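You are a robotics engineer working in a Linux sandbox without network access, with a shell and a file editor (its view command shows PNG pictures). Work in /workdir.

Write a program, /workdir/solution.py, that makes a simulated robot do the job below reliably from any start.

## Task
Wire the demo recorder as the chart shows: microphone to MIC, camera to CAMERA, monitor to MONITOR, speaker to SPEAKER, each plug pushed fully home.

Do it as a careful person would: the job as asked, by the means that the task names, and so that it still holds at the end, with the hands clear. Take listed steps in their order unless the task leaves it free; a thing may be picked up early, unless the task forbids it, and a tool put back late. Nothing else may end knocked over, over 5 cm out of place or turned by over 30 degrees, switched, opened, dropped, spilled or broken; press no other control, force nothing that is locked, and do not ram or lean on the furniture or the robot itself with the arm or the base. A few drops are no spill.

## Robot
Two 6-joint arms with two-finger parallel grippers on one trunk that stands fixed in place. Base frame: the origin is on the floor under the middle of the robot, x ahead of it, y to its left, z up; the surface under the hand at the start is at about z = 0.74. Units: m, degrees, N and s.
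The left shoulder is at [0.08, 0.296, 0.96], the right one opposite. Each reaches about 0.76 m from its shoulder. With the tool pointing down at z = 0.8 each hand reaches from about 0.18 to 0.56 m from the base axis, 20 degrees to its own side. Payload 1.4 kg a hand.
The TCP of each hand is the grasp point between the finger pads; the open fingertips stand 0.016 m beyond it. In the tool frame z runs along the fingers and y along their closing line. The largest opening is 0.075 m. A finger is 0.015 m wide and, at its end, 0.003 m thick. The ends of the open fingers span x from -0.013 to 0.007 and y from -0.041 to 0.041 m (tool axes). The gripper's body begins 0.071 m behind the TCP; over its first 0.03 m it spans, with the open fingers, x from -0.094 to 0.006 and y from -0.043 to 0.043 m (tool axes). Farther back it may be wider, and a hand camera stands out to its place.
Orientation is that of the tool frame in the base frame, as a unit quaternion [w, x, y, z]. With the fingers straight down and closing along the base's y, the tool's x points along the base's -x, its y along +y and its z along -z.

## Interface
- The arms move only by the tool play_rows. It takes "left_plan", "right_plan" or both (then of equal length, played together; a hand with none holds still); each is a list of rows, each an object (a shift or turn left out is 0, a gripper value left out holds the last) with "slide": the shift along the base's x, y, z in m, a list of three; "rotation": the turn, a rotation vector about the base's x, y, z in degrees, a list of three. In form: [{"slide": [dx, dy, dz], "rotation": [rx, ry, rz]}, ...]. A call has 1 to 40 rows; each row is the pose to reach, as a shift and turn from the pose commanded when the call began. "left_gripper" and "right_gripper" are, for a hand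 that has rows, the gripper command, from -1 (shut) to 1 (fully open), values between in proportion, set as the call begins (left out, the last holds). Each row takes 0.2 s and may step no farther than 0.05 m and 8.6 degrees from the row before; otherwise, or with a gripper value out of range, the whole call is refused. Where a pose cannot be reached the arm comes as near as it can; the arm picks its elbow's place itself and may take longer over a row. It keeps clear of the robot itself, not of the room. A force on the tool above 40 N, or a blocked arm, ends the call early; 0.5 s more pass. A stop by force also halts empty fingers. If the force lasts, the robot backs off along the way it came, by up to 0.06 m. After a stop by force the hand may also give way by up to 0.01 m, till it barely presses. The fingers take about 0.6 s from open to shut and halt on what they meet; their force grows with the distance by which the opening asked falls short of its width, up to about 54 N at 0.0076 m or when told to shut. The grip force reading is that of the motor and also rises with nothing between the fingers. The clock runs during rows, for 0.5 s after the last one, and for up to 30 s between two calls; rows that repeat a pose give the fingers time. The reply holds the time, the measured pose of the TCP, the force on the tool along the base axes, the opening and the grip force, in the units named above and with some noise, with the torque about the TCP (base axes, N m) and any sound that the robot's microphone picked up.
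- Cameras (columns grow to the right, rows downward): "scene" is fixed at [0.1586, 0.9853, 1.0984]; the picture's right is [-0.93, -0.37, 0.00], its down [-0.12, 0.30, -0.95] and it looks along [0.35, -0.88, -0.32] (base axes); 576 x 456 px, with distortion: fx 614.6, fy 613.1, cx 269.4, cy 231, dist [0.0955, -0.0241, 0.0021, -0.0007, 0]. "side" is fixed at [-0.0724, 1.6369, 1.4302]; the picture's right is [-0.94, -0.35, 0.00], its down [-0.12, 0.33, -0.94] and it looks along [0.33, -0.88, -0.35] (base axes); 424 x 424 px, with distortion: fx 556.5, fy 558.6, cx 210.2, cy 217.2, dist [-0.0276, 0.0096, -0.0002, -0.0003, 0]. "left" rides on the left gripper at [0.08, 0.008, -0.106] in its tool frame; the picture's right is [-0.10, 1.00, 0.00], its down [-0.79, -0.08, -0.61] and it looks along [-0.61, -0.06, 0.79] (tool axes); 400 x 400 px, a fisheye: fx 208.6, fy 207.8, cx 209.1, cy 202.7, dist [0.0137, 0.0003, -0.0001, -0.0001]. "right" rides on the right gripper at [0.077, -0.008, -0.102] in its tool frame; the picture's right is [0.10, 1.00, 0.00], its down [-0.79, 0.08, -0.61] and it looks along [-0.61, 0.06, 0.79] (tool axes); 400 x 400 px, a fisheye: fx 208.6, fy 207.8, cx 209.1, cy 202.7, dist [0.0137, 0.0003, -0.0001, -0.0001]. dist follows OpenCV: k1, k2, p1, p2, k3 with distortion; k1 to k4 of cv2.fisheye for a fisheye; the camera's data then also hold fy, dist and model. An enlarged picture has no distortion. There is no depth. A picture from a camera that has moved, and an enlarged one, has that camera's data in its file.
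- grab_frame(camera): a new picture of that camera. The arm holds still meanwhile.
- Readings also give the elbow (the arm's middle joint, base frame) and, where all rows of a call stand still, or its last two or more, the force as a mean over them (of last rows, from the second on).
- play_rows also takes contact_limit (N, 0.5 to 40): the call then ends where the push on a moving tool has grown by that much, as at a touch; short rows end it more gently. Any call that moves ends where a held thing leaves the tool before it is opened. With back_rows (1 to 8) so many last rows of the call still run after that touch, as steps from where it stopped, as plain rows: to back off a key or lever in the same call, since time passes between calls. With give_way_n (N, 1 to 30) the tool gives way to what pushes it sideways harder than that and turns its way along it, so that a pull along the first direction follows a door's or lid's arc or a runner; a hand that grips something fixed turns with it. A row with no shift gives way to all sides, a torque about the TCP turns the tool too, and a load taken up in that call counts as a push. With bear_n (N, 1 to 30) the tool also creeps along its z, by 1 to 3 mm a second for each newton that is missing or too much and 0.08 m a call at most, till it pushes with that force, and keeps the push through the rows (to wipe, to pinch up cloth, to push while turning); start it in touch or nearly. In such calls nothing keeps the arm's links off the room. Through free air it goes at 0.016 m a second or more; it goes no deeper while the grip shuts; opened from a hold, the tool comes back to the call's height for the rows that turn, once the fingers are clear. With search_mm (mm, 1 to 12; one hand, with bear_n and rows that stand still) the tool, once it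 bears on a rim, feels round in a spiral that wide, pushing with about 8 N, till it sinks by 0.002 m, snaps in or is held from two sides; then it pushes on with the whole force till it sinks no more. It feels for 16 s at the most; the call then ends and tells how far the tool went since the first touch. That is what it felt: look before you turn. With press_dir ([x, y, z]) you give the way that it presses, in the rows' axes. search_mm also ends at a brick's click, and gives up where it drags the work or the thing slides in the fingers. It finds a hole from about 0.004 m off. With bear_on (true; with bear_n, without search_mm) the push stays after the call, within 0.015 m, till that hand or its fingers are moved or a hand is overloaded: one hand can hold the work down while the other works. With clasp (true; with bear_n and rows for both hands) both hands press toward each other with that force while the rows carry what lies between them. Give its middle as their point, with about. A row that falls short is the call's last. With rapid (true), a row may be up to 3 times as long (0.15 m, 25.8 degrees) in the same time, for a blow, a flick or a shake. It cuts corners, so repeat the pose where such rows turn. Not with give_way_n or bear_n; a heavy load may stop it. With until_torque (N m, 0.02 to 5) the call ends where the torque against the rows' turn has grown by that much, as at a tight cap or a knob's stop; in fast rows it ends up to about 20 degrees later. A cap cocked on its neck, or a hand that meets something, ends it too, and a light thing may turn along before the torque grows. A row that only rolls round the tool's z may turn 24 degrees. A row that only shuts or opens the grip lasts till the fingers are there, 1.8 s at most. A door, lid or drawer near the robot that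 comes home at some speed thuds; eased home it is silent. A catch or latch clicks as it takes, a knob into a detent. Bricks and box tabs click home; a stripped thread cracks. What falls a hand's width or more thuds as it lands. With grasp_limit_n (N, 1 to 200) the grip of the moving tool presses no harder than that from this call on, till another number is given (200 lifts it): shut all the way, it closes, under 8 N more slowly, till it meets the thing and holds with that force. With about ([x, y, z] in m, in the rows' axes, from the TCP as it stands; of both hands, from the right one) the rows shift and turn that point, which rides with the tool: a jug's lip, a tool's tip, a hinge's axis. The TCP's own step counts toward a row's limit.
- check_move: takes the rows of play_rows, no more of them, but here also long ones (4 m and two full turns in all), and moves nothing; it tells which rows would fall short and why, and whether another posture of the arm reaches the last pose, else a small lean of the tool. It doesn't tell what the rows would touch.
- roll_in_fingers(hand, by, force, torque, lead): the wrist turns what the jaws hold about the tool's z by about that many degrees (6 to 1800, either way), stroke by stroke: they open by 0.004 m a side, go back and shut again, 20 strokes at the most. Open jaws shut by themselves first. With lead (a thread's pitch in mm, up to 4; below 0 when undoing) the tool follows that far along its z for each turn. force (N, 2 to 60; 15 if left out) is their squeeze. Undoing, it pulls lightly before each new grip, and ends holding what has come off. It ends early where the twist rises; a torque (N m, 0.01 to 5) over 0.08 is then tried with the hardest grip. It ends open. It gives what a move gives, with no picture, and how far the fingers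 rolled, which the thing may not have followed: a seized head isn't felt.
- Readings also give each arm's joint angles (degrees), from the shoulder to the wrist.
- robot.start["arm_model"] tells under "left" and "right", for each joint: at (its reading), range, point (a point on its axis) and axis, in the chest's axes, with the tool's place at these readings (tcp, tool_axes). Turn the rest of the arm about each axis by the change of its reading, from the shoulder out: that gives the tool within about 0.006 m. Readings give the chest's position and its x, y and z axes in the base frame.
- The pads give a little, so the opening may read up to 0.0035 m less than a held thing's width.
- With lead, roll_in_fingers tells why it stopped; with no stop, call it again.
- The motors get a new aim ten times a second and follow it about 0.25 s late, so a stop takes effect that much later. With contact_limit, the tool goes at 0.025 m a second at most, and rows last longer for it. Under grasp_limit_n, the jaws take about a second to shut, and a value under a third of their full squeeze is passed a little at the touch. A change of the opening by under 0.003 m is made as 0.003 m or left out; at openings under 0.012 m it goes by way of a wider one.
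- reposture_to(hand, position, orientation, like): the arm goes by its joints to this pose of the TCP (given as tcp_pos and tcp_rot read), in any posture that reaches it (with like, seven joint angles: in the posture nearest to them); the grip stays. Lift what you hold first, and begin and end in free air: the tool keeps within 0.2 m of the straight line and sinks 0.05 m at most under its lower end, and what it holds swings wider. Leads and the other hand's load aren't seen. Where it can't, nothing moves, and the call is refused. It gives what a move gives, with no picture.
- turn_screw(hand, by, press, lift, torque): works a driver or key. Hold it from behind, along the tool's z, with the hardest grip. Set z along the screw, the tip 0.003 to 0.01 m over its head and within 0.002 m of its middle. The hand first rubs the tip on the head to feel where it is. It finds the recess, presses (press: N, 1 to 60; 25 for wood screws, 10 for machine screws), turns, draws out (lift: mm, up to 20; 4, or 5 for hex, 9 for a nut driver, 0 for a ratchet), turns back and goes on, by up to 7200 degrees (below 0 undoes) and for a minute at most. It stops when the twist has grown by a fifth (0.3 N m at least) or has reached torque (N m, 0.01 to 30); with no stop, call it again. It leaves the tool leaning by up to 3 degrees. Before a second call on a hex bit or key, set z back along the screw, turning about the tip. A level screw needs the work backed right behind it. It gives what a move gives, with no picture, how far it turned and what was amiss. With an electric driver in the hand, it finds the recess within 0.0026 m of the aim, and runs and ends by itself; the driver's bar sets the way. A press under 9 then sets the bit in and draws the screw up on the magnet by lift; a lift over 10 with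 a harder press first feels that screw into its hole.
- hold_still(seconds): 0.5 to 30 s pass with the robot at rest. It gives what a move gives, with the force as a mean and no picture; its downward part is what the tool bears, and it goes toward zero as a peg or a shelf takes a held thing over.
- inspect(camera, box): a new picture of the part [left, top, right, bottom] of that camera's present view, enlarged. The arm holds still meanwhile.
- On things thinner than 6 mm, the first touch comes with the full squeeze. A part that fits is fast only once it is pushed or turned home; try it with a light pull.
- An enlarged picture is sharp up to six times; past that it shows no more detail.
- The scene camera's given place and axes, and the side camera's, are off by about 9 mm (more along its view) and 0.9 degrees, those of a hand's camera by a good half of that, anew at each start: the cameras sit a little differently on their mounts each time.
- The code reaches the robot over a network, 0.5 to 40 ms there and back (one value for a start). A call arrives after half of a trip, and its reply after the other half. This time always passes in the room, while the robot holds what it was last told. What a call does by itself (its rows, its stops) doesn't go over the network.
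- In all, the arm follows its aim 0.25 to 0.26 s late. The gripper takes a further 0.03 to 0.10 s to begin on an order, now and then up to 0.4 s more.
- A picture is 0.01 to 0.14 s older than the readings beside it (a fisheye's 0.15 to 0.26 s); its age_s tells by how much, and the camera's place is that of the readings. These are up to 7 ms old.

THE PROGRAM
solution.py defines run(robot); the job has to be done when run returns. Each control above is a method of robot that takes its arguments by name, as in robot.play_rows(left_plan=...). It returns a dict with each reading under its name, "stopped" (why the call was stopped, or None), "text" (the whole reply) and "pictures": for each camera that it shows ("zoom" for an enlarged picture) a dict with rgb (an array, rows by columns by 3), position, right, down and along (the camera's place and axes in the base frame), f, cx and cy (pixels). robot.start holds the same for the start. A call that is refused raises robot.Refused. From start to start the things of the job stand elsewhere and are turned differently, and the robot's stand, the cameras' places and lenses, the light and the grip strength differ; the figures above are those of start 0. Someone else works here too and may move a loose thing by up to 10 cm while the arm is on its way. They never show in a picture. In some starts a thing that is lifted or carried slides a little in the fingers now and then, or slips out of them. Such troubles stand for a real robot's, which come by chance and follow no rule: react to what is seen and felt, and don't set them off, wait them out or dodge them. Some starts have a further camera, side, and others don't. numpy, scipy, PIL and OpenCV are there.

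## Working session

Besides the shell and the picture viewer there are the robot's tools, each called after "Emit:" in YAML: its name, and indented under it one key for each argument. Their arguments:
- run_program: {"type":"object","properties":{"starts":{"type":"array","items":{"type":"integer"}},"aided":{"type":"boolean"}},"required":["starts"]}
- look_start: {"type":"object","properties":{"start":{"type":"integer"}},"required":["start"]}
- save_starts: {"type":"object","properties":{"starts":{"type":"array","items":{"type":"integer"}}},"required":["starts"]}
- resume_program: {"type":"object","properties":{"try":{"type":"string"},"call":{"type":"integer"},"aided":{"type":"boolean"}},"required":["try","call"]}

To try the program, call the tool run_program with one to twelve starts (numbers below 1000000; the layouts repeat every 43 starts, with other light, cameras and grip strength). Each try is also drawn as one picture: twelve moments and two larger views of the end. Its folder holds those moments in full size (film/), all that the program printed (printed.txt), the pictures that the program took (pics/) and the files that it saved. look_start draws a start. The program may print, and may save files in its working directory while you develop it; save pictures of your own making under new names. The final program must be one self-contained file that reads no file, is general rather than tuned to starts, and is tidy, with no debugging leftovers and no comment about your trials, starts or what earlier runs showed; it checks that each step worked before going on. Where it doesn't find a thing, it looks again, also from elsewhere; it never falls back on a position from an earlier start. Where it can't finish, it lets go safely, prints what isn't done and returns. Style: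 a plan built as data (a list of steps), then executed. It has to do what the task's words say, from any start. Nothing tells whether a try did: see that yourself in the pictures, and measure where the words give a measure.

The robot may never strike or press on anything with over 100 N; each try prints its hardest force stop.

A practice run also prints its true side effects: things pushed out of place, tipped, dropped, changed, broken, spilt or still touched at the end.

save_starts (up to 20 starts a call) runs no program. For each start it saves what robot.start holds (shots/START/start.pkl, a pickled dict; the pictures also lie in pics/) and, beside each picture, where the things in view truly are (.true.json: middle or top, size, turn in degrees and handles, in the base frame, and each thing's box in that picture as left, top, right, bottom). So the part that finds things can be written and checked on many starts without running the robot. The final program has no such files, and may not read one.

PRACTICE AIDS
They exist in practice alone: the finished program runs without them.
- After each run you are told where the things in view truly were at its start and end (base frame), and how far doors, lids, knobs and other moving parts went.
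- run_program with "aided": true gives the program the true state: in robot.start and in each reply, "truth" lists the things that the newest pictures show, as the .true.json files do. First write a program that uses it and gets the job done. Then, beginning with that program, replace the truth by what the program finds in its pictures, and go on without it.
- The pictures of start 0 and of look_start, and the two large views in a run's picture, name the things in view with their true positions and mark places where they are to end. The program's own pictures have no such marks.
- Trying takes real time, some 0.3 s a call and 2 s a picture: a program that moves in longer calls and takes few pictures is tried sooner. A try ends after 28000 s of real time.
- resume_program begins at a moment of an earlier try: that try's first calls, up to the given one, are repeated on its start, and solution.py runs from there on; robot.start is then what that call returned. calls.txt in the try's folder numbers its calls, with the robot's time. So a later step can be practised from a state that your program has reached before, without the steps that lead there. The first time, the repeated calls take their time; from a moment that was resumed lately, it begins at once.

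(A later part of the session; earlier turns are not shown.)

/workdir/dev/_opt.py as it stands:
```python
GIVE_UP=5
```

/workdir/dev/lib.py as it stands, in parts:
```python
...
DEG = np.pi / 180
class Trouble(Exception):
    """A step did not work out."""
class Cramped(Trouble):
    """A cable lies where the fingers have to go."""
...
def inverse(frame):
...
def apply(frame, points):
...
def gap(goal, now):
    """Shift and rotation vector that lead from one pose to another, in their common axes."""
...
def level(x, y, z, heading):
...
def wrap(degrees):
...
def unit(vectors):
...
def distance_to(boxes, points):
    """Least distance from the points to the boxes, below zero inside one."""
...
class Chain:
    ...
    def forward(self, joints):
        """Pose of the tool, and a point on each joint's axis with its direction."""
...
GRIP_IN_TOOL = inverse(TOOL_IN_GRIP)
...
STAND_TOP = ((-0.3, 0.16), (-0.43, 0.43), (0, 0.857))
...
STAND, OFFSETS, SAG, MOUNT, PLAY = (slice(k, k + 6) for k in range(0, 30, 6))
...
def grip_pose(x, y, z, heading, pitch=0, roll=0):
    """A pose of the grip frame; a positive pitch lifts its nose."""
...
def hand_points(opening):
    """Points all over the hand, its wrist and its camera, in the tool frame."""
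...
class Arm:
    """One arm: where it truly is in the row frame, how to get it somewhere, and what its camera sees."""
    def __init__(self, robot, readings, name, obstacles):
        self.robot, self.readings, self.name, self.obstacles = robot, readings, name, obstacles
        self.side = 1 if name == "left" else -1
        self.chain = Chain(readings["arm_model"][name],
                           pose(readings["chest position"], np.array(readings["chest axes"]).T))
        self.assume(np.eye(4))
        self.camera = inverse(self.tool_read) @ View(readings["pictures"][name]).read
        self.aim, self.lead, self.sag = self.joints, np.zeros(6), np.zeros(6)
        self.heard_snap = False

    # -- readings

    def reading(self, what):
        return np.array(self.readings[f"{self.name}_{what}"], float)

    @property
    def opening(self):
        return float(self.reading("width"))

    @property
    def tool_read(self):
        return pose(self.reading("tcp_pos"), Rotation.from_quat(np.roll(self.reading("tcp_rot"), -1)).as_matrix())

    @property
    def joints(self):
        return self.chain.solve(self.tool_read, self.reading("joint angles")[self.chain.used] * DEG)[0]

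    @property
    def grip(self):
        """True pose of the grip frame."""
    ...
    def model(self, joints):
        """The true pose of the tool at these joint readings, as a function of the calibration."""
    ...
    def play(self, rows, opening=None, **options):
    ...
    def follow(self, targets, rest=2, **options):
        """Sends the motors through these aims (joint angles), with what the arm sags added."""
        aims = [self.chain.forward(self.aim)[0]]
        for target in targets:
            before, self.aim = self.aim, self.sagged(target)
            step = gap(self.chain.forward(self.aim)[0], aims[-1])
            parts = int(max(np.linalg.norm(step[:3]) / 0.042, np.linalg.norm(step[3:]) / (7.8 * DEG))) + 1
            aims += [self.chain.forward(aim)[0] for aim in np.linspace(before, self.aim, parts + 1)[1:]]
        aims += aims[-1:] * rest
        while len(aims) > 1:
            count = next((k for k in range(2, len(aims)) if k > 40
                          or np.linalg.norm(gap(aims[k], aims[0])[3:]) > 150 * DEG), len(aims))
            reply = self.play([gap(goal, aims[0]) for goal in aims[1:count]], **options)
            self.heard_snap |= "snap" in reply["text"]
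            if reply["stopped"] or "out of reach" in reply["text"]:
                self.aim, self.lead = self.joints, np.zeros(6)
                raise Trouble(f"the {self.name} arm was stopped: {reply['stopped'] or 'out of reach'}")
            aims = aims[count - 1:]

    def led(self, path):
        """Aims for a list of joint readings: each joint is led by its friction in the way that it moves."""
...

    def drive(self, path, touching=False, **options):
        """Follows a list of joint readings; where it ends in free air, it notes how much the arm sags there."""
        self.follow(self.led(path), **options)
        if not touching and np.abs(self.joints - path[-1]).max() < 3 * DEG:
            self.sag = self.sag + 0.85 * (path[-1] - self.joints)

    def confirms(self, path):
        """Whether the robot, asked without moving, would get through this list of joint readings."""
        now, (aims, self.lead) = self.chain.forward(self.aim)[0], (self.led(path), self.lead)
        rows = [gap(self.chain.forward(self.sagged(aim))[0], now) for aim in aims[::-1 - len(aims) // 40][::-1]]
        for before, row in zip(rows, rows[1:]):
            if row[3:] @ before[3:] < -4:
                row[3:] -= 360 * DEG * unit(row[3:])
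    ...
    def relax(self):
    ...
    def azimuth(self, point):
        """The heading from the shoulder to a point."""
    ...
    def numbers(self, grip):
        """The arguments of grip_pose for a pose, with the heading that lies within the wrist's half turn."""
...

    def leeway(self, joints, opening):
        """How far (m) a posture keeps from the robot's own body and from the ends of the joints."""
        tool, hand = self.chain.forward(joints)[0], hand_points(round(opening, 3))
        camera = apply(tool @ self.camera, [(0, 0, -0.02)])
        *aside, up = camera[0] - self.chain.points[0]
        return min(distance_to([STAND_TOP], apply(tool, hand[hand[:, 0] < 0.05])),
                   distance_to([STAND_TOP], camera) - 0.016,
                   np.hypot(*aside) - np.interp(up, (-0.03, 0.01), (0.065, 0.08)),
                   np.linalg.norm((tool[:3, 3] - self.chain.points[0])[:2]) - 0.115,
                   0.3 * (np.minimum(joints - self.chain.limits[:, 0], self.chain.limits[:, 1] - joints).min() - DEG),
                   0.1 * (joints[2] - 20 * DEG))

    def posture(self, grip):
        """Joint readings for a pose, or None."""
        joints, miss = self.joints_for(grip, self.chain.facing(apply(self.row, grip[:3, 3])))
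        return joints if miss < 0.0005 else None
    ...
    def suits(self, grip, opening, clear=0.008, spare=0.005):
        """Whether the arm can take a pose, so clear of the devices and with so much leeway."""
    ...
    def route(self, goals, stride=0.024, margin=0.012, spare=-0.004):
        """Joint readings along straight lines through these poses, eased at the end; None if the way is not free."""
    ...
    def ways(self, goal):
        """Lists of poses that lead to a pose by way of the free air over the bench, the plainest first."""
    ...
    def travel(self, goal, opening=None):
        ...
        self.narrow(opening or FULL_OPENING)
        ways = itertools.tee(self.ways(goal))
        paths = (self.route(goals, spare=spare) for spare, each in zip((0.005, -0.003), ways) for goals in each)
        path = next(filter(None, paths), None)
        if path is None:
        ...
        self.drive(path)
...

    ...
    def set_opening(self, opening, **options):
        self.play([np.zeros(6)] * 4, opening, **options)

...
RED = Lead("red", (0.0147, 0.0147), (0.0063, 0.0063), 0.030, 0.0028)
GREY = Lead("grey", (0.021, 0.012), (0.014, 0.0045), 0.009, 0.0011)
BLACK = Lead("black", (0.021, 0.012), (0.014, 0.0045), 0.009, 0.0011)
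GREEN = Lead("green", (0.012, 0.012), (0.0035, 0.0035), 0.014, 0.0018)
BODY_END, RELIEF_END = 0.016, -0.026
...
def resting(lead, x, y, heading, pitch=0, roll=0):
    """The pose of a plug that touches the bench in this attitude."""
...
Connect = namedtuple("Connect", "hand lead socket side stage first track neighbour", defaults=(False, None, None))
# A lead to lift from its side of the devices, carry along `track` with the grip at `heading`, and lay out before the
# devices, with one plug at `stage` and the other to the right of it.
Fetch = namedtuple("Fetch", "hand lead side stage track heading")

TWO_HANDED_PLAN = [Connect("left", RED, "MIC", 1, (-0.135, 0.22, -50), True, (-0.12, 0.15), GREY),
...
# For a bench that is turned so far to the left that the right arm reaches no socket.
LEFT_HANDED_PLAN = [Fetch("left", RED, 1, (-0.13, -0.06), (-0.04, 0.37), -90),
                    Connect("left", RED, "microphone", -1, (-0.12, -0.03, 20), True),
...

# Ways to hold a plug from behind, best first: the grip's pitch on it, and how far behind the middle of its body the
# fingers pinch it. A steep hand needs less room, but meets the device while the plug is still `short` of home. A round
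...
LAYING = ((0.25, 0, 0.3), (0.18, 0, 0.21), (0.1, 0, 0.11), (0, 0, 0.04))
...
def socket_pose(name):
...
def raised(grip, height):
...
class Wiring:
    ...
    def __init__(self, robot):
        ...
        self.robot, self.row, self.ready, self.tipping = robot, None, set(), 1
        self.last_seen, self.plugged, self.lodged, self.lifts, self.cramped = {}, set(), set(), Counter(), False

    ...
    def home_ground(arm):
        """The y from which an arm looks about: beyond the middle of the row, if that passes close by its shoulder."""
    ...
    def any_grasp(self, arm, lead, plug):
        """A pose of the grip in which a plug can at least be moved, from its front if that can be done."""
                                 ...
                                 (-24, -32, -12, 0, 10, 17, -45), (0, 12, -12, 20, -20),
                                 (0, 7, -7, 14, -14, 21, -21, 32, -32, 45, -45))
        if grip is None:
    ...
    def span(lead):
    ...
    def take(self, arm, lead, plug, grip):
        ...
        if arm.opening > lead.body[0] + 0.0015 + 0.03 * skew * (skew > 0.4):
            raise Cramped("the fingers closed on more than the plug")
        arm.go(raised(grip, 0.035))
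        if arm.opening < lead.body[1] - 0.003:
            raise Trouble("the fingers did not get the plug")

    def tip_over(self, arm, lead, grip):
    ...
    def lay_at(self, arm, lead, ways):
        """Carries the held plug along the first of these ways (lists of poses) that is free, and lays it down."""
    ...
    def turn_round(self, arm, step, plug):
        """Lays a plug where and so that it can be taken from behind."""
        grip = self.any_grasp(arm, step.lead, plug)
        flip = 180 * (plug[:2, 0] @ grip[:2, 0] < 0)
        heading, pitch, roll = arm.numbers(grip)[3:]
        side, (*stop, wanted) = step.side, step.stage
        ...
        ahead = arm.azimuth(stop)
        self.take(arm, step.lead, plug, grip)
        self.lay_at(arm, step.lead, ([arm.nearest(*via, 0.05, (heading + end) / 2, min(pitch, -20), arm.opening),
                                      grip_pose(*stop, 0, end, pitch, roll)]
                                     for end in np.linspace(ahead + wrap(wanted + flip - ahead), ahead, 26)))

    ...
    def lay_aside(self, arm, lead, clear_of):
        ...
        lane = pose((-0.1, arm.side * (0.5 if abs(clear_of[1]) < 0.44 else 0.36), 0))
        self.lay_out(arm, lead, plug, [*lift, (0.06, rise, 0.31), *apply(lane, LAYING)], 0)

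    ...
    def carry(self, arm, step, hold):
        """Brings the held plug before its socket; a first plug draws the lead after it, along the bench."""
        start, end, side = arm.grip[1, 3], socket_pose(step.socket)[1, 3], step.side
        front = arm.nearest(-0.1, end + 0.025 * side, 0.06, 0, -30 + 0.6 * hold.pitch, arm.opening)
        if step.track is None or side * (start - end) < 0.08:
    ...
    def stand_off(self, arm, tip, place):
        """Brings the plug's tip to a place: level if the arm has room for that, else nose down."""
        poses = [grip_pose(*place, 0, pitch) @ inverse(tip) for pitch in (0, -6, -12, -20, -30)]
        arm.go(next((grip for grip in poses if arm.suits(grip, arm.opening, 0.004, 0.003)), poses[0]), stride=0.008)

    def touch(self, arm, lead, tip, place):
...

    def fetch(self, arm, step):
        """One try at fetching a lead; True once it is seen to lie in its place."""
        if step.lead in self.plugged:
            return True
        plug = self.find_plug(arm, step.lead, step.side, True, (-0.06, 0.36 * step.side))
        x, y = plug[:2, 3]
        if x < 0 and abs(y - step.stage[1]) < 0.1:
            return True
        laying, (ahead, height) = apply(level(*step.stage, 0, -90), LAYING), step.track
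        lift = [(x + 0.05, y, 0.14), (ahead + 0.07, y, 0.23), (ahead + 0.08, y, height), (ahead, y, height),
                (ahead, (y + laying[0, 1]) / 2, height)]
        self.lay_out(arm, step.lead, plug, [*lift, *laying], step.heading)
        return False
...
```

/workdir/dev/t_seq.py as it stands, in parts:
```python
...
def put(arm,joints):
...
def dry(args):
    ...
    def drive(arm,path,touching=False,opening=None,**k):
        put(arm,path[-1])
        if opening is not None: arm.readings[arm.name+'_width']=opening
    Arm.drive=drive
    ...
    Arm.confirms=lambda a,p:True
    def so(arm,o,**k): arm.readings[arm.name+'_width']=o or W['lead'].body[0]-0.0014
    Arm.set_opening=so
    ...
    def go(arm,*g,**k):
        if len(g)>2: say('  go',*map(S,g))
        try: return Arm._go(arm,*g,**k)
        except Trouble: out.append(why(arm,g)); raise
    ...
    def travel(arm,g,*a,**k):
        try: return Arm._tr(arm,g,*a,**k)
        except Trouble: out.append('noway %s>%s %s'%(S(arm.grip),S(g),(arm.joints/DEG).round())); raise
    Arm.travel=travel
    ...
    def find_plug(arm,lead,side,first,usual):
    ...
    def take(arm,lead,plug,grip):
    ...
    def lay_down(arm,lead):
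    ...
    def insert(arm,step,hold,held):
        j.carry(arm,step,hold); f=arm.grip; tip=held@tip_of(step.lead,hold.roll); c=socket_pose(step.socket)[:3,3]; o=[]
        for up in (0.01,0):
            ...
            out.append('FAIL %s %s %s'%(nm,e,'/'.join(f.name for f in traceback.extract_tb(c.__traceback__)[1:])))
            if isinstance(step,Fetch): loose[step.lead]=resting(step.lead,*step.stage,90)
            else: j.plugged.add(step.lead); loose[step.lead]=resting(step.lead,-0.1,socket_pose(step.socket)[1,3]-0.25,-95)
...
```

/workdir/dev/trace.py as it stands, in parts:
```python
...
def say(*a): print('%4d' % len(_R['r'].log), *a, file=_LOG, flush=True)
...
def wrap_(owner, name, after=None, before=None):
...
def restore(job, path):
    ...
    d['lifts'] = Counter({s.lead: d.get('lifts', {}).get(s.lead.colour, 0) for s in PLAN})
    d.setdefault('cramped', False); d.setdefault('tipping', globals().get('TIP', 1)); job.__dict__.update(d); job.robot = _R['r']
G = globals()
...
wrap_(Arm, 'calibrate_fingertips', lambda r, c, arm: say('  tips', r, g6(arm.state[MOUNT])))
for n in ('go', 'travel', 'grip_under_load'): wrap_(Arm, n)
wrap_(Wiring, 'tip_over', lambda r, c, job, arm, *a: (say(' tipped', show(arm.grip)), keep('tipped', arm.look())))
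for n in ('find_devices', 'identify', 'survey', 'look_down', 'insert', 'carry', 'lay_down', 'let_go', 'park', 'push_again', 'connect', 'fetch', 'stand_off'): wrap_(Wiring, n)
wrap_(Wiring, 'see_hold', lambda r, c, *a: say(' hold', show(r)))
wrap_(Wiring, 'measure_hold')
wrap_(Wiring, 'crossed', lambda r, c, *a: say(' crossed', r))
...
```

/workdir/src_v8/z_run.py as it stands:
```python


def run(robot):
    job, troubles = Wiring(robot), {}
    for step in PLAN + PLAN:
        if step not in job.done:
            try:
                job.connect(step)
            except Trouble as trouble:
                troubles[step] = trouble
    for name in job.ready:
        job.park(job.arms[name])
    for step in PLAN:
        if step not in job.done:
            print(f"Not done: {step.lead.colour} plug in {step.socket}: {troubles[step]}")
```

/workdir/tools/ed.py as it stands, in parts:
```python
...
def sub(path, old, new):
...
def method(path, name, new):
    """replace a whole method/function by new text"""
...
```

```bash
cd /workdir && python3 - <<'E'
import sys; sys.path.insert(0,'tools')
from ed import *
# ---- arm
sub(C,'''        self.heard_snap = False

''','''        self.heard_snap, self.carried = False, None

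''')
method(C,'drive','''
    def drive(self, path, touching=False, **options):
        """Follows a list of joint readings; where it ends in free air, it notes how much the arm sags there."""
        self.follow(self.led(path), **options)
        if touching:
            return
        lag = path[-1] - self.joints
        if np.abs(lag).max() > 6 * DEG:
            self.relax()
            raise Trouble(f"the {self.name} arm was held up")
        self.sag = self.sag + 0.85 * np.clip(lag, -2 * DEG, 2 * DEG)
''')
sub(C,'''                self.aim, self.lead = self.joints, np.zeros(6)
                raise''','''                self.aim, self.lead, self.sag = self.joints, np.zeros(6), np.zeros(6)
                raise''')
method(C,'leeway','''
    def leeway(self, joints, opening):
        """How far (m) a posture keeps from the robot's own body, as read and in truth, and from the joints' ends."""
        tool, true = (self.chain.forward(joints + offsets)[0] for offsets in (0, self.state[OFFSETS]))
        hand, camera = hand_points(round(opening, 3)), apply(self.camera, [(0, 0, -0.02)])
        parts = [(hand[hand[:, 0] < 0.05], 0), (camera, 0.016)]
        load = [] if self.carried is None else [(self.carried, 0.016)]
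        *aside, up = apply(tool, camera[0]) - self.chain.points[0]
        return min(*(distance_to([STAND_TOP], apply(tool, points)) - radius for points, radius in parts),
                   *(distance_to([STAND_TOP], apply(true, points)) - radius + 0.005 for points, radius in parts + load),
                   np.hypot(*aside) - np.interp(up, (-0.03, 0.01), (0.065, 0.08)),
                   np.linalg.norm((tool[:3, 3] - self.chain.points[0])[:2]) - 0.115,
                   0.3 * (np.minimum(joints - self.chain.limits[:, 0], self.chain.limits[:, 1] - joints).min() - DEG),
                   0.1 * (joints[2] - 20 * DEG))
''')
sub(C,'''        ways = itertools.tee(self.ways(goal))
        paths = (self.route(goals, spare=spare) for spare, each in zip((0.005, -0.003), ways) for goals in each)
''','''        ways = itertools.tee(self.ways(goal), 3)
        paths = (self.route(goals, spare=spare) for spare, each in zip((0.014, 0.005, -0.003), ways) for goals in each)
''')
sub(C,'''        self.play([np.zeros(6)] * 4, opening, **options)''','''        self.carried = None
        self.play([np.zeros(6)] * 4, opening, **options)''')
# ---- job
sub(J,'''# A lead to lift from its side of the devices, carry along `track` with the grip at `heading`, and lay out before the
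# devices, with one plug at `stage` and the other to the right of it.
Fetch = namedtuple("Fetch", "hand lead side stage track heading")
''','''# A lead to lift from the hand's side of the devices and lay out before them, in that hand's lane.
Fetch = namedtuple("Fetch", "hand lead")
# The hanging lead travels along `track` (x, z) and is laid along a `line` (x, y, heading) that begins at the held plug;
# the cable leaves that at `heading`.
Lane = namedtuple("Lane", "track line heading")
LANES = {"left": Lane((-0.04, 0.37), (-0.1, -0.03, -100), -112), "right": Lane((-0.11, 0.35), (-0.14, -0.17, -90), -90)}
''')
s=open(J).read(); a=s.index('LEFT_HANDED_PLAN = ['); b=s.index('# Ways to hold')
s=s[:a]+'''LEFT_HANDED_PLAN = [Fetch("left", RED),
                    Connect("left", RED, "microphone", -1, (-0.095, -0.01, 45), True),
                    Connect("left", RED, "MIC", -1, (-0.1, 0.0, -50)),
                    Fetch("left", GREY),
                    Connect("left", GREY, "camera", -1, (-0.095, -0.01, 50), True),
                    Connect("left", GREY, "CAMERA", -1, (-0.11, -0.07, -50)),
                    Fetch("right", BLACK),
                    Connect("left", BLACK, "MONITOR", -1, (-0.1, -0.06, 50), True),
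                    Connect("left", BLACK, "monitor", -1, (-0.11, -0.22, -30)),
                    Connect("left", GREEN, "SPEAKER", -1, (-0.12, -0.26, 0), True, (-0.1, 0.15)),
                    Connect("left", GREEN, "speaker", -1, (-0.115, -0.27, -30))]

'''+s[b:]; open(J,'w').write(s)
sub(J,"32, -32, 45, -45))","32, -32, 38, -38, 45, -45))")
sub(J,'''            raise Cramped("the fingers closed on more than the plug")
''','''            raise Cramped("the fingers closed on more than the plug")
        self.from_behind = plug[:2, 0] @ grip[:2, 0] > 0
        ends = np.outer((RELIEF_END, 0, BODY_END + lead.pin_length), unit(np.r_[grip[:2, 0], 0]))
        arm.carried = apply(GRIP_IN_TOOL @ inverse(grip), plug[:3, 3] + (ends if self.from_behind else -ends))
''')
sub(J,"self.lifts, self.cramped = {}, set(), set(), Counter(), False","self.lifts = {}, set(), set(), Counter()\n        self.cramped = self.from_behind = False")
sub(J,'''        grip = self.any_grasp(arm, step.lead, plug)
        flip = 180 * (plug[:2, 0] @ grip[:2, 0] < 0)
''','''        grip = self.any_grasp(arm, step.lead, plug)
''')
sub(J,'''        self.take(arm, step.lead, plug, grip)
        self.lay_at(''','''        self.take(arm, step.lead, plug, grip)
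        wanted += 180 * (not self.from_behind)
        self.lay_at(''')
sub(J,"wrap(wanted + flip - ahead)","wrap(wanted - ahead)")
method(J,'lay_out','''
    def lay_out(self, arm, lead, places, heading):
        """Hangs the held lead at these places, its cable leaving the plug at about this heading, and lays it down."""
        way, heading = [], heading + 180 * self.from_behind
        for place in places:
            ahead = arm.azimuth(place)
            poses = (grip_pose(*place, ahead, lean) @ level(0, 0, 0, share * wrap(heading - ahead))
                     @ grip_pose(0.04 if self.from_behind else -0.04, 0, 0, 0, -24)
                     for lean in range(0, 61, 12) for share in (1, 0.85, 0.7, 0.5, 0))
            way += itertools.islice((one for one in poses if arm.suits(one, lead.body[0], 0.014, 0.012)
                                     and arm.route([*way, one], 0.016)), 1)
        if not way or way[-1][2, 3] > 0.12:
            raise Trouble("there is no way to lay the lead out")
        arm.go(*way, stride=0.016)
        self.lay_down(arm, lead)

    def lay_in_lane(self, arm, lead):
        """Lifts the held lead clear of the bench, carries it past the robot's stand, and lays it in the hand's lane."""
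        (x, y), ((ahead, height), (*end, along), heading) = arm.grip[:2, 3], LANES[arm.name]
        laying = apply(level(*end, 0, along), LAYING)
        lift = [(x + 0.05, y, 0.14), (ahead + 0.07, y, 0.23), (ahead + 0.08, y, height), (ahead, y, height),
                (ahead, (y + laying[0, 1]) / 2, height)]
        self.lay_out(arm, lead, [*lift, *laying], heading)
''')
sub(J,'''        self.lay_out(arm, lead, plug, [*lift, (0.06''','''        self.take(arm, lead, plug, self.any_grasp(arm, lead, plug))
        self.lay_out(arm, lead, [*lift, (0.06''')
method(J,'fetch','''
    def fetch(self, arm, step):
        """One try at fetching a lead; True once it is seen to lie in its lane."""
        if step.lead in self.plugged:
            return True
        plug = self.find_plug(arm, step.lead, arm.side, True, (-0.06, 0.36 * arm.side))
        if plug[0, 3] < 0 and abs(plug[1, 3] - LANES[arm.name].line[1]) < 0.1:
            return True
        self.take(arm, step.lead, plug, self.any_grasp(arm, step.lead, plug))
        self.lay_in_lane(arm, step.lead)
        return False
''')
method(J,'recover','''
    def put_down(self, arm, lead):
        """Lays the held plug on the bench, where the arm has room to take it again."""
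        x, y, _, heading = arm.numbers(arm.grip)[:4]
        if self.home_ground(arm) and y > 0.02:
            if lead in self.plugged:
                y = 0
            else:
                with suppress(Trouble):
                    return self.lay_in_lane(arm, lead)
        self.lay_at(arm, lead, ([grip_pose(np.clip(x, -0.14, limit), y, 0, heading, pitch)]
                                for pitch in (0, -12, -24, -32)
                                for limit in (-0.1 if abs(y) < 0.33 else x, -0.085, -0.07)))

    def recover(self, arm, step):
        """After a mishap: lays down what the hand holds, or leaves it in its socket, and lifts the hand."""
        with suppress(Trouble):
            arm.relax()
        if arm.holding and step not in self.lodged and not self.cramped:
            with suppress(Trouble):
                self.put_down(arm, step.lead)
        if arm.holding:
            self.last_seen[step.lead] = arm.grip[:2, 3]
        arm.set_opening(max(arm.opening, self.span(step.lead)))
        with suppress(Trouble):
            arm.go(raised(arm.grip, max(0.005, 0.07 - arm.grip[2, 3])))
''')
sub(C,'''    @property
    def tool_read(self):''','''    @property
    def holding(self):
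        return self.opening > 0.003 and self.reading("finger_force") > 20

    @property
    def tool_read(self):''')
sub(J,'''        """Brings the held plug before its socket; a first plug draws the lead after it, along the bench."""
        start, end, side = arm.grip[1, 3], socket_pose(step.socket)[1, 3], step.side
''','''        """Brings the held plug over the open bench near its socket; a first plug draws the lead after it."""
        start, end, side = arm.grip[1, 3], socket_pose(step.socket)[1, 3], step.side
        if self.home_ground(arm):
            end = min(end, 0.08)
''')
sub(J,'''        arm.go(next((grip for grip in poses if arm.suits(grip, arm.opening, 0.004, 0.003)), poses[0]), stride=0.008)
''','''        goal = next((grip for grip in poses if arm.suits(grip, arm.opening, 0.004, 0.003)), poses[0])
        path = abs(gap(goal, arm.grip)[1]) < 0.07 and arm.route([goal], 0.008)
        if path:
            arm.drive(path)
        else:
            arm.travel(goal)
''')
sub(T,"d.setdefault('cramped', False);","d.setdefault('cramped', False); d.setdefault('from_behind', False); [a.__dict__.setdefault('carried', None) for a in d['arms'].values()];")
sub(T,"for n in ('go', 'travel', 'grip_under_load'): wrap_(Arm, n)","""for n in ('go', 'travel', 'grip_under_load'): wrap_(Arm, n)
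def _lag(r, c, arm, path, touching=False, **k):
    d = (path[-1] - arm.joints) / DEG
    if not touching and abs(d).max() > 2.2: say('  LAG', '/'.join(_R['stack'][-4:]), d, arm.reading('force'))
wrap_(Arm, 'drive', _lag)""")
S='/workdir/dev/t_seq.py'
sub(S,"resting(step.lead,*step.stage,90)","resting(step.lead,*LANES[step.hand].line[:2],90)")
sub(S,"    def so(arm,o,**k): arm.readings","    def so(arm,o,**k): arm.carried=None; arm.readings")
sub(S,"j.carry(arm,step,hold); f=arm.grip;","j.carry(arm,step,hold); f=arm.grip; W['v']=1;")
sub(S,"        try: return Arm._tr(arm,g,*a,**k)\n","        try: return Arm._tr(arm,g,*a,**k)\n")
sub(S,"        put(arm,path[-1])\n","        if arm.carried is not None and len(path)>12: say('    path',*[S(arm.model(q)(arm.state)@GRIP_IN_TOOL) for q in path[::max(1,len(path)//7)]],'lee %.0f'%(1e3*min(arm.leeway(q,arm.opening) for q in path)))\n        put(arm,path[-1])\n")
sub(S,"        if len(g)>2: say('  go',*map(S,g))\n","")
E
cat dev/t_map.py | head -30; tools/build.sh src/z_run.py dev/_opt.py dev/trace.py; cd dev; time OMP_NUM_THREADS=1 python3 t_seq.py 15 1
```

```text
from t_turn import *
import multiprocessing as mp
ROW=level(0.364,0.343,0.74,45)
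def turned(s=15):
    j=job(s)
    for a in j.arms.values(): a.row=ROW
    j.row=ROW
    return j
j=turned()
def seed(arm,grip):
    az=np.arctan2(*(apply(ROW,grip[:3,3])-arm.chain.points[0])[1::-1])
    return np.array([-az,30*DEG,80*DEG,60*DEG,90*DEG,0])
def ok(arm,grip,spare=0.004):
    return arm.reach(grip,seed(arm,grip),spare) is not None
def cell(a):
    name,x,y,pitches,z=a; arm=j.arms[name]
    good=[h for h in range(-180,180,15) if any(ok(arm,grip_pose(x,y,z,h,p)) for p in pitches)]
    if not good: return '.'
    runs=[];s=good[0];p=s
    for h in good[1:]+[999]:
        if h!=p+15: runs.append(f'{s}:{p}'); s=h
        p=h
    return ','.join(runs)
if __name__=='__main__':
    name=sys.argv[1]; pitches=eval(sys.argv[2]); xs=eval(sys.argv[3]); ys=eval(sys.argv[4]); z=float(sys.argv[5]) if len(sys.argv)>5 else 0.007
    with mp.Pool(8) as P: r=P.map(cell,[(name,x/1000,y/1000,pitches,z) for y in ys for x in xs])
    print('     '+''.join('%-17d'%x for x in xs))
    for i,y in enumerate(ys): print('%4d '%y+''.join('%-17s'%c for c in r[i*len(xs):(i+1)*len(xs)]))
15/1   park right (-620 -501 210|-65 -32 0)
  tips (-110 -80 80|0 -32 0)
fetch red
  park right (-621 -497 210|-65 -32 0)
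  look (-78 311 100|0 -32 0) at (-98 311 7|-178 0 0)
  take (-98 311 3|-5 -32 0) room 6
    path (-96 313 44|-8 -32 0) (-67 344 129|-62 -25 0) (24 349 324|-64 -24 18) (-61 286 365|-45 -15 24) (-28 79 365|-97 -15 24) (-97 -152 315|-108 -14 12) (-112 -144 177|-112 -24 0) (-85 7 40|-112 -24 0) lee 3
  lay (-85 7 40|-112 -24 0)
  look (-65 7 100|0 -32 0) at (-85 7 7|68 0 0)
  cpu 4
microphone
  park right (-621 -497 210|-65 -32 0)
  look (-65 7 100|0 -32 0) at (-85 7 7|68 0 0)
  take (-86 5 4|68 -23 0) room 20
    path (-86 5 57|68 -23 0) (-87 9 75|63 -24 0) (-89 16 75|53 -27 0) (-91 23 75|44 -30 0) (-93 30 75|34 -33 0) (-95 37 75|24 -36 0) (-97 44 75|15 -39 0) (-99 51 75|5 -42 0) (-100 55 66|0 -44 0) (-100 55 60|0 -44 0) lee 20
    path (-100 55 80|0 -44 0) (-100 55 140|0 -44 0) (-84 95 160|-1 -38 0) (-60 155 160|-4 -30 0) (-69 214 160|-6 -25 -12) (-75 254 137|-7 -22 -19) (-75 254 70|-7 -22 -19) (-75 254 47|-7 -22 -19) lee 8
  front (-100 55 60|0 -44 0) (-23, 0.003, 0.01, -18) 0 0 0 0 0 0 room 13.5
microphone:-23
  check (-60 255 95|0 -18 0)
  check (-60 255 95|0 -18 0)
  again (-20, 0.013, 0, 0) room 16.1
  check (-60 255 95|0 -18 0)
  cpu 2
MIC
  park right (-621 -497 210|-65 -32 0)
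  look (-65 5 100|0 -32 0) at (-85 5 7|-95 0 0)
  take (-84 11 6|-95 -12 0) room 47
    path (-84 11 58|-95 -12 0) (-86 15 75|-86 -15 0) (-88 22 75|-71 -18 0) (-91 29 75|-57 -22 0) (-93 35 75|-43 -26 0) (-95 42 75|-29 -30 0) (-98 48 75|-14 -33 0) (-100 55 75|0 -37 0) (-100 55 60|0 -37 0) lee 32
    path (-99 57 59|0 -36 1) (-96 61 58|1 -32 4) (-92 66 56|1 -28 7) (-89 71 54|2 -24 10) (-86 75 52|3 -20 13) (-82 80 50|3 -15 15) (-79 84 48|4 -12 18) lee 10
  front (-100 55 60|0 -37 0) (-12, 0.007, 0, 18) 0 0 0 -6 0 0 room 16.2
  check (-75 84 95|0 -18 0)
  cpu 1
fetch grey
  park right (-621 -497 210|-65 -32 0)
  look (-103 391 100|0 -32 0) at (-123 391 6|-173 0 0)
  take (-123 391 4|7 -24 0) room 10
    path (-122 393 48|4 -24 0) (-52 419 181|-47 -24 0) (24 427 374|-56 -27 26) (-61 323 366|-44 -16 24) (-36 81 361|-93 -14 22) (-103 -152 312|-105 -14 11) (-112 -144 177|-112 -24 0) (-85 7 40|-112 -24 0) lee -2
  lay (-85 7 40|-112 -24 0)
  look (-65 7 100|0 -32 0) at (-85 7 6|68 0 0)
  cpu 4
camera
  park right (-621 -497 210|-65 -32 0)
  look (-65 7 100|0 -32 0) at (-85 7 6|68 0 0)
  take (-90 -4 4|68 -23 0) room 8
    path (-90 -4 57|68 -23 0) (-90 0 75|63 -24 0) (-92 9 75|53 -27 0) (-93 17 75|44 -30 0) (-95 25 75|34 -32 0) (-96 34 75|24 -35 0) (-98 42 75|15 -38 0) (-99 51 75|5 -41 0) (-100 55 66|0 -42 0) (-100 55 60|0 -42 0) lee 8
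    path (-100 55 75|0 -42 0) (-96 69 75|0 -40 0) (-91 83 75|0 -37 0) (-87 97 75|0 -35 0) (-82 111 75|0 -33 0) (-77 124 75|0 -34 0) (-73 138 75|0 -36 0) (-69 152 75|0 -33 0) (-64 166 75|0 -31 0) (-64 166 62|0 -27 0) (-64 166 54|0 -25 0) (-64 166 50|0 -23 0) (-64 166 48|0 -23 0) lee 5
  front (-100 55 60|0 -42 0) (-20, 0.013, 0, 0) 0 0 0 -6 0 0 room 20.3
camera:-20
  check (-60 166 95|0 -26 0)
  cpu 1
CAMERA
  park right (-621 -497 210|-65 -32 0)
  look (-65 -84 100|0 -32 0) at (-85 -84 6|-95 0 0)
  take (-84 -78 6|-95 0 0) room 100
    path (-84 -78 58|-95 0 0) (-86 -70 75|-85 -3 0) (-88 -58 75|-71 -7 0) (-91 -46 75|-57 -12 0) (-93 -33 75|-43 -16 0) (-95 -21 75|-29 -21 0) (-98 -9 75|-14 -25 0) (-100 3 75|0 -30 0) (-100 3 60|0 -30 0) lee 56
    path (-98 4 59|0 -28 0) (-93 7 58|0 -25 0) (-88 10 57|0 -22 0) (-84 13 56|0 -18 0) (-79 15 55|0 -15 0) (-74 18 54|0 -12 0) (-70 21 53|0 -8 0) (-65 24 52|0 -5 0) (-60 27 51|0 -2 0) (-58 28 50|0 0 0) lee 22
  front (-100 3 60|0 -30 0) (0, 0.007, 0, 0) 0 0 0 0 0 0 room 38.2
  check (-75 28 95|0 -18 0)
  cpu 1
fetch black
  park left (-54 375 210|-25 -32 0)
  tips (-140 -220 45|0 -12 0)
  park left (-54 375 210|-25 -32 0)
  look (-149 -443 100|0 -2 0) at (-119 -443 6|-170 0 0)
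  take (-119 -443 6|10 0 0) room 56
    path (-118 -441 46|7 0 1) (-98 -419 104|-35 -3 10) (-77 -425 180|-29 7 5) (-54 -422 261|-39 14 20) (-51 -408 331|-69 13 44) (-142 -366 273|-76 -11 29) (-164 -259 134|-51 -22 3) lee 4
  lay (-159 -135 40|-61 -24 0)
  look (-139 -135 100|0 -2 0) at (-159 -135 6|119 0 0)
  cpu 7
MONITOR
  park right (-621 -497 210|-65 -32 0)
  look (-139 -135 100|0 -32 0) at (-159 -135 6|119 0 0)
  take (-159 -135 4|-61 -24 0) room 73
    path (-151 -124 41|-66 -24 0) (-134 -103 44|-76 -24 0) (-117 -81 47|-86 -24 0) (-100 -60 50|-95 -24 0) (-100 -60 46|-105 -24 0) (-100 -60 41|-115 -24 0) (-100 -60 37|-125 -24 0) (-100 -60 35|-130 -24 0) lee 84
  lay (-100 -60 34|-130 -24 0)
  look (-80 -60 100|0 -32 0) at (-100 -60 6|50 0 0)
  take (-104 -65 6|43 -3 0) room 10
    path (-104 -65 58|43 -3 0) (-103 -63 75|39 -6 0) (-103 -61 75|30 -11 0) (-102 -59 75|22 -17 0) (-101 -56 75|13 -22 0) (-100 -54 75|4 -27 0) (-100 -53 66|0 -30 0) (-100 -53 60|0 -30 0) lee 10
    path (-97 -51 59|0 -28 0) (-92 -48 58|0 -25 0) (-87 -45 57|0 -22 0) (-82 -42 56|0 -18 0) (-76 -39 54|0 -15 0) (-71 -36 53|0 -11 0) (-66 -33 52|0 -8 0) (-61 -30 51|0 -5 0) (-58 -28 50|0 -3 0) lee 64
  front (-100 -53 60|0 -30 0) (0, 0.007, 0, 0) 0 0 0 0 0 0 room 80.1
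  check (-75 -28 95|0 -18 0)
  cpu 1
monitor
  park right (-621 -497 210|-65 -32 0)
  look (-100 -278 100|0 -32 0) at (-120 -278 6|-95 0 0)
  take (-119 -272 6|-95 0 0) room 146
    path (-119 -272 58|-95 0 0) (-118 -264 75|-85 -3 0) (-115 -252 75|-71 -7 0) (-112 -240 75|-57 -12 0) (-109 -227 75|-43 -16 0) (-106 -215 75|-29 -21 0) (-103 -203 75|-14 -25 0) (-100 -191 75|0 -30 0) (-100 -191 60|0 -30 0) lee 115
    path (-98 -190 59|0 -28 0) (-93 -187 58|0 -25 0) (-88 -184 57|0 -22 0) (-84 -181 56|0 -18 0) (-79 -179 55|0 -15 0) (-74 -176 54|0 -12 0) (-70 -173 53|0 -8 0) (-65 -170 52|0 -5 0) (-60 -167 51|0 -2 0) (-58 -166 50|0 0 0) lee 123
  front (-100 -191 60|0 -30 0) (0, 0.007, 0, 0) 0 0 0 0 0 0 room 153.5
  check (-75 -166 95|0 -18 0)
  cpu 1
SPEAKER
  park right (-621 -497 210|-65 -32 0)
  look (-61 -371 100|-35 -2 0) at (5 -416 6|-159 0 0)
  take (5 -416 10|-11 17 -12) room 37
    path (-10 -416 45|-16 16 -11) (-53 -416 47|-30 12 -7) (-97 -416 48|-44 8 -4) (-140 -416 50|-57 4 0) (-134 -370 47|-71 8 -4) (-128 -323 44|-85 12 -7) (-122 -276 41|-99 16 -11) (-120 -260 40|-104 17 -12) lee 43
  lay (-120 -260 40|-104 17 -12)
  look (-100 -260 100|0 -32 0) at (-120 -260 6|76 0 0)
  take (-120 -260 4|-104 -24 0) room 90
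    path (-120 -260 41|-109 -24 0) (-120 -260 43|-118 -24 0) (-120 -260 46|-128 -24 0) (-120 -260 49|-137 -24 0) (-120 -260 48|-147 -24 0) (-120 -260 44|-156 -24 0) (-120 -260 40|-166 -24 0) (-120 -260 36|-175 -24 0) (-120 -260 35|-180 -24 0) lee 70
  lay (-120 -260 34|-180 -24 0)
  look (-100 -260 100|0 -32 0) at (-120 -260 6|0 0 0)
  take (-126 -260 6|0 0 0) room 110
    path (-122 -256 57|4 -1 0) (-111 -243 103|17 -6 0) (-100 -230 150|29 -10 0) (-100 -167 150|33 -10 0) (-100 -105 150|37 -10 0) (-90 -84 117|33 -13 0) (-89 -91 89|21 -19 0) (-96 -102 71|9 -26 0) (-100 -109 61|0 -30 0) lee 39
    path (-98 -108 59|0 -28 0) (-94 -105 58|0 -25 0) (-90 -102 57|0 -22 0) (-86 -99 56|0 -18 0) (-81 -97 55|0 -15 0) (-77 -94 54|0 -12 0) (-73 -91 53|0 -8 0) (-69 -88 52|0 -5 0) (-65 -85 51|0 -2 0) (-63 -84 50|0 0 0) lee 97
  front (-100 -109 60|0 -30 0) (0, 0.007, 0, 0) 0 0 0 0 0 0 room 113.7
  check (-75 -84 95|0 -18 0)
  cpu 10
speaker
  park right (-621 -497 210|-65 -32 0)
  look (-104 -345 100|-35 -2 0) at (-120 -334 6|-95 0 0)
  take (-119 -328 6|-95 0 0) room 115
    path (-119 -328 58|-95 0 0) (-118 -324 75|-85 -3 0) (-115 -317 75|-71 -7 0) (-112 -311 75|-57 -12 0) (-109 -304 75|-43 -16 0) (-106 -298 75|-29 -21 0) (-103 -291 75|-14 -25 0) (-100 -285 75|0 -30 0) (-100 -285 60|0 -30 0) lee 43
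    path (-98 -284 59|0 -28 0) (-94 -281 58|0 -25 0) (-90 -278 57|0 -22 0) (-86 -275 56|0 -18 0) (-81 -273 55|0 -15 0) (-77 -270 54|0 -12 0) (-73 -267 53|0 -8 0) (-69 -264 52|0 -5 0) (-65 -261 51|0 -2 0) (-63 -260 50|0 0 0) lee 54
  front (-100 -285 60|0 -30 0) (0, 0.007, 0, 0) 0 0 0 0 0 0 room 99.2
  check (-75 -260 95|0 -18 0)
  cpu 1
  park left (-54 375 210|-25 -32 0)
  park right (-621 -497 210|-65 -32 0)
real	0m34.675s
user	0m34.511s
sys	0m0.096s
```

```bash
cd /workdir && python3 - <<'E'
import sys; sys.path.insert(0,'tools')
from ed import *
method(C,'leeway','''
    def leeway(self, joints, opening):
        """How far (m) a posture keeps from the robot's own body, as read and in truth, and from the joints' ends.

        A plug has to pass beside the stand at any height, since its lead hangs down from it.
        """
        tool, true = (self.chain.forward(joints + offsets)[0] for offsets in (0, self.state[OFFSETS]))
        hand, camera = hand_points(round(opening, 3)), apply(self.camera, [(0, 0, -0.02)])
        *aside, up = apply(tool, camera[0]) - self.chain.points[0]
        return min(*(distance_to([STAND_TOP], apply(frame, points)) - radius + slack
                     for points, radius in ((hand[hand[:, 0] < 0.05], 0), (camera, 0.016))
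                     for frame, slack in ((tool, 0), (true, 0.005))),
                   1 if self.carried is None else distance_to([STAND_TOP], apply(true, self.carried) * (1, 1, 0)) - 0.01,
                   np.hypot(*aside) - np.interp(up, (-0.03, 0.01), (0.065, 0.08)),
                   np.linalg.norm((tool[:3, 3] - self.chain.points[0])[:2]) - 0.115,
                   0.3 * (np.minimum(joints - self.chain.limits[:, 0], self.chain.limits[:, 1] - joints).min() - DEG),
                   0.1 * (joints[2] - 20 * DEG))
''')
sub(J,"np.outer((RELIEF_END, 0, BODY_END + lead.pin_length),","np.outer((RELIEF_END - 0.008, 0, BODY_END + lead.pin_length),")
sub(J,'''        """Brings the plug's tip to a place: level if the arm has room for that, else nose down."""
        poses = [grip_pose(*place, 0, pitch) @ inverse(tip) for pitch in (0, -6, -12, -20, -30)]
''','''        """Brings the plug's tip to a place: level if the arm has room for that, else nose down or farther on."""
        poses = [grip_pose(x, *place[1:], 0, pitch) @ inverse(tip)
                 for pitch in (0, -6, -12, -20, -30) for x in sorted({place[0], max(place[0], -0.017)})]
''')
sub(J,"(-0.14, -0.17, -90), -90)","(-0.135, -0.2, -90), -90)")
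E
tools/build.sh src/z_run.py dev/_opt.py dev/trace.py; cd dev; for a in "15 1" "39 0" "10 2"; do OMP_NUM_THREADS=1 python3 t_seq.py $a | grep -v "look\|park\|check\|cpu" | awk '/^MONITOR|^MIC|^CAMERA/{p=0} /^fetch|^microphone|^camera/{p=1} p||/FAIL|WHY|noway|TIGHT/' | cut -c1-260; done
```

```text
fetch red
  take (-98 311 3|-5 -32 0) room 6
    path (-96 313 44|-8 -32 0) (-67 344 129|-62 -25 0) (24 349 324|-64 -24 18) (-61 286 365|-45 -15 24) (-28 79 365|-97 -15 24) (-97 -152 315|-108 -14 12) (-112 -144 177|-112 -24 0) (-85 7 40|-112 -24 0) lee 3
  lay (-85 7 40|-112 -24 0)
microphone
  take (-86 5 4|68 -23 0) room 20
    path (-86 5 57|68 -23 0) (-87 9 75|63 -24 0) (-89 16 75|53 -27 0) (-91 23 75|44 -30 0) (-93 30 75|34 -33 0) (-95 37 75|24 -36 0) (-97 44 75|15 -39 0) (-99 51 75|5 -42 0) (-100 55 66|0 -44 0) (-100 55 60|0 -44 0) lee 20
    path (-100 55 75|0 -44 0) (-95 98 75|-2 -39 0) (-89 140 75|-3 -42 0) (-68 153 75|-4 -27 0) (-48 165 75|-4 -12 0) (-37 197 75|-5 -16 0) (-62 240 75|-7 -17 0) (-75 254 61|-7 -22 -10) (-75 254 48|-7 -22 -19) lee -2
  front (-100 55 60|0 -44 0) (-23, 0.003, 0.01, -18) 0 0 0 0 0 0 room 13.5
microphone:-23
  again (-20, 0.013, 0, 0) room 16.1
fetch grey
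  take (-123 391 4|7 -24 0) room 10
    path (-122 393 48|4 -24 0) (-52 419 181|-47 -24 0) (24 427 374|-56 -27 26) (-61 323 366|-44 -16 24) (-36 81 361|-93 -14 22) (-103 -152 312|-105 -14 11) (-112 -144 177|-112 -24 0) (-85 7 40|-112 -24 0) lee -2
  lay (-85 7 40|-112 -24 0)
camera
  take (-90 -4 4|68 -23 0) room 8
    path (-90 -4 57|68 -23 0) (-90 0 75|63 -24 0) (-92 9 75|53 -27 0) (-93 17 75|44 -30 0) (-95 25 75|34 -32 0) (-96 34 75|24 -35 0) (-98 42 75|15 -38 0) (-99 51 75|5 -41 0) (-100 55 66|0 -42 0) (-100 55 60|0 -42 0) lee 8
    path (-100 55 75|0 -42 0) (-96 69 75|0 -40 0) (-91 83 75|0 -37 0) (-87 97 75|0 -35 0) (-82 111 75|0 -33 0) (-77 124 75|0 -34 0) (-73 138 75|0 -36 0) (-69 152 75|0 -33 0) (-64 166 75|0 -31 0) (-64 166 62|0 -27 0) (-64 166 54|0 -25 0) (-64 166 50|0 -23 0) (-
  front (-100 55 60|0 -42 0) (-20, 0.013, 0, 0) 0 0 0 0 0 0 room 20.3
camera:-20
fetch black
  tips (-140 -220 45|0 -12 0)
  take (-119 -443 6|10 0 0) room 56
    path (-118 -441 46|7 0 1) (-93 -414 118|-45 -4 12) (-67 -430 219|-23 13 4) (-36 -412 316|-61 17 40) (-133 -401 279|-81 -9 32) (-151 -321 166|-50 -19 14) (-172 -280 102|-13 -24 0) (-154 -165 40|-62 -24 0) lee 4
  lay (-154 -165 40|-62 -24 0)
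fetch red
  take (-77 243 9|140 -24 20) room 9
    path (-75 236 54|137 -24 19) (-52 153 172|101 -24 2) (-30 70 290|64 -24 -15) (-34 -43 353|35 -25 -26) (-92 -217 308|17 -26 -26) (-105 -203 237|36 -25 -8) (-92 -108 121|48 -24 0) lee -1
  lay (-85 7 40|68 -24 0)
microphone
  take (-86 5 4|68 -23 0) room 20
    path (-86 5 57|68 -23 0) (-87 9 75|63 -24 0) (-89 16 75|53 -27 0) (-91 23 75|44 -30 0) (-93 30 75|34 -33 0) (-95 37 75|24 -36 0) (-97 44 75|15 -39 0) (-99 51 75|5 -42 0) (-100 55 66|0 -44 0) (-100 55 60|0 -44 0) lee 20
    path (-100 55 75|0 -44 0) (-95 98 75|-2 -39 0) (-89 140 75|-3 -42 0) (-60 157 105|-4 -28 0) (-40 178 108|-5 -18 0) (-43 211 75|-6 -15 0) (-75 254 75|-7 -22 0) (-75 254 54|-7 -22 -15) (-75 254 47|-7 -22 -19) lee 5
  front (-100 55 60|0 -44 0) (-23, 0.003, 0.01, -18) 0 0 0 0 0 0 room 15.6
microphone:-23
  again (-20, 0.013, 0, 0) room 19.0
fetch grey
  take (-104 421 4|14 -24 0) room 34
    path (-103 423 47|11 -24 0) (-60 446 165|-40 -24 0) (11 451 308|-44 -20 14) (-67 380 366|-33 -17 24) (-42 127 362|-78 -11 21) (-95 -108 319|-99 -13 12) (-116 -170 210|-112 -24 0) (-87 -5 49|-112 -24 0) lee -2
  lay (-85 7 40|-112 -24 0)
camera
  take (-90 -4 4|68 -23 0) room 8
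    path (-90 -4 57|68 -23 0) (-90 0 75|63 -24 0) (-92 9 75|53 -27 0) (-93 17 75|44 -30 0) (-95 25 75|34 -32 0) (-96 34 75|24 -35 0) (-98 42 75|15 -38 0) (-99 51 75|5 -41 0) (-100 55 66|0 -42 0) (-100 55 60|0 -42 0) lee 8
  front (-100 55 60|0 -42 0) (-20, 0.013, 0, 0) 0 0 0 0 0 0 room 23.4
camera:-20
fetch black
  tips (-140 -220 45|0 -12 0)
  take (-133 -434 6|6 0 0) room 77
    path (-132 -433 45|3 -1 1) (-102 -410 98|-47 -9 14) (-72 -398 167|-69 -6 22) (-36 -399 294|-68 3 43) (-132 -411 291|-81 -7 33) (-149 -323 170|-54 -19 15) (-173 -288 106|-10 -24 0) (-154 -168 42|-61 -24 0) lee -1
  lay (-154 -165 40|-62 -24 0)
fetch red
  take (-85 276 5|41 -45 0) room 24
    path (-84 277 44|38 -44 0) (-71 295 105|-15 -31 0) (0 312 210|-66 -24 0) (-25 309 367|-48 -17 24) (-42 144 364|-77 -14 23) (-68 -80 334|-107 -14 16) (-120 -190 234|-111 -21 2) (-92 -30 66|-112 -24 0) lee -5
  lay (-85 7 40|-112 -24 0)
microphone
  take (-86 5 4|68 -23 0) room 20
    path (-86 5 57|68 -23 0) (-87 9 75|63 -24 0) (-89 16 75|53 -27 0) (-91 23 75|44 -30 0) (-93 30 75|34 -33 0) (-95 37 75|24 -36 0) (-97 44 75|15 -39 0) (-99 51 75|5 -42 0) (-100 55 66|0 -44 0) (-100 55 60|0 -44 0) lee 20
    path (-100 55 75|0 -44 0) (-95 98 75|-2 -39 0) (-89 140 75|-3 -42 0) (-60 157 105|-4 -28 0) (-40 178 108|-5 -18 0) (-43 211 75|-6 -15 0) (-75 254 75|-7 -22 0) (-75 254 54|-7 -22 -15) (-75 254 47|-7 -22 -19) lee 5
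  front (-100 55 60|0 -44 0) (-23, 0.003, 0.01, -18) 0 0 0 0 0 0 room 16.0
microphone:-23
  again (-20, 0.013, 0, 0) room 19.3
fetch grey
  take (-24 329 3|32 -32 0) room 31
    path (-22 326 53|31 -31 0) (0 320 256|12 -24 5) (20 356 346|-43 -25 21) (-66 328 365|-37 -15 24) (-31 102 366|-94 -16 24) (-94 -139 317|-108 -15 13) (-112 -144 177|-112 -24 0) lee 1
  lay (-85 7 40|-112 -24 0)
camera
  take (-90 -4 4|68 -23 0) room 8
    path (-90 -4 57|68 -23 0) (-90 0 75|63 -24 0) (-92 9 75|53 -27 0) (-93 17 75|44 -30 0) (-95 25 75|34 -32 0) (-96 34 75|24 -35 0) (-98 42 75|15 -38 0) (-99 51 75|5 -41 0) (-100 55 66|0 -42 0) (-100 55 60|0 -42 0) lee 8
  front (-100 55 60|0 -42 0) (-20, 0.013, 0, 0) 0 0 0 0 0 0 room 23.7
camera:-20
fetch black
  tips (-140 -220 45|0 -12 0)
  take (-54 -426 7|5 10 0) room 39
    path (-51 -425 53|2 10 0) (-48 -405 172|-36 8 12) (-39 -391 285|-66 3 41) (-106 -400 340|-79 -2 44) (-138 -336 198|-75 -17 22) (-159 -312 146|-35 -21 9) (-170 -265 94|-20 -24 0) (-154 -168 42|-61 -24 0) lee 5
  lay (-154 -165 40|-62 -24 0)
```

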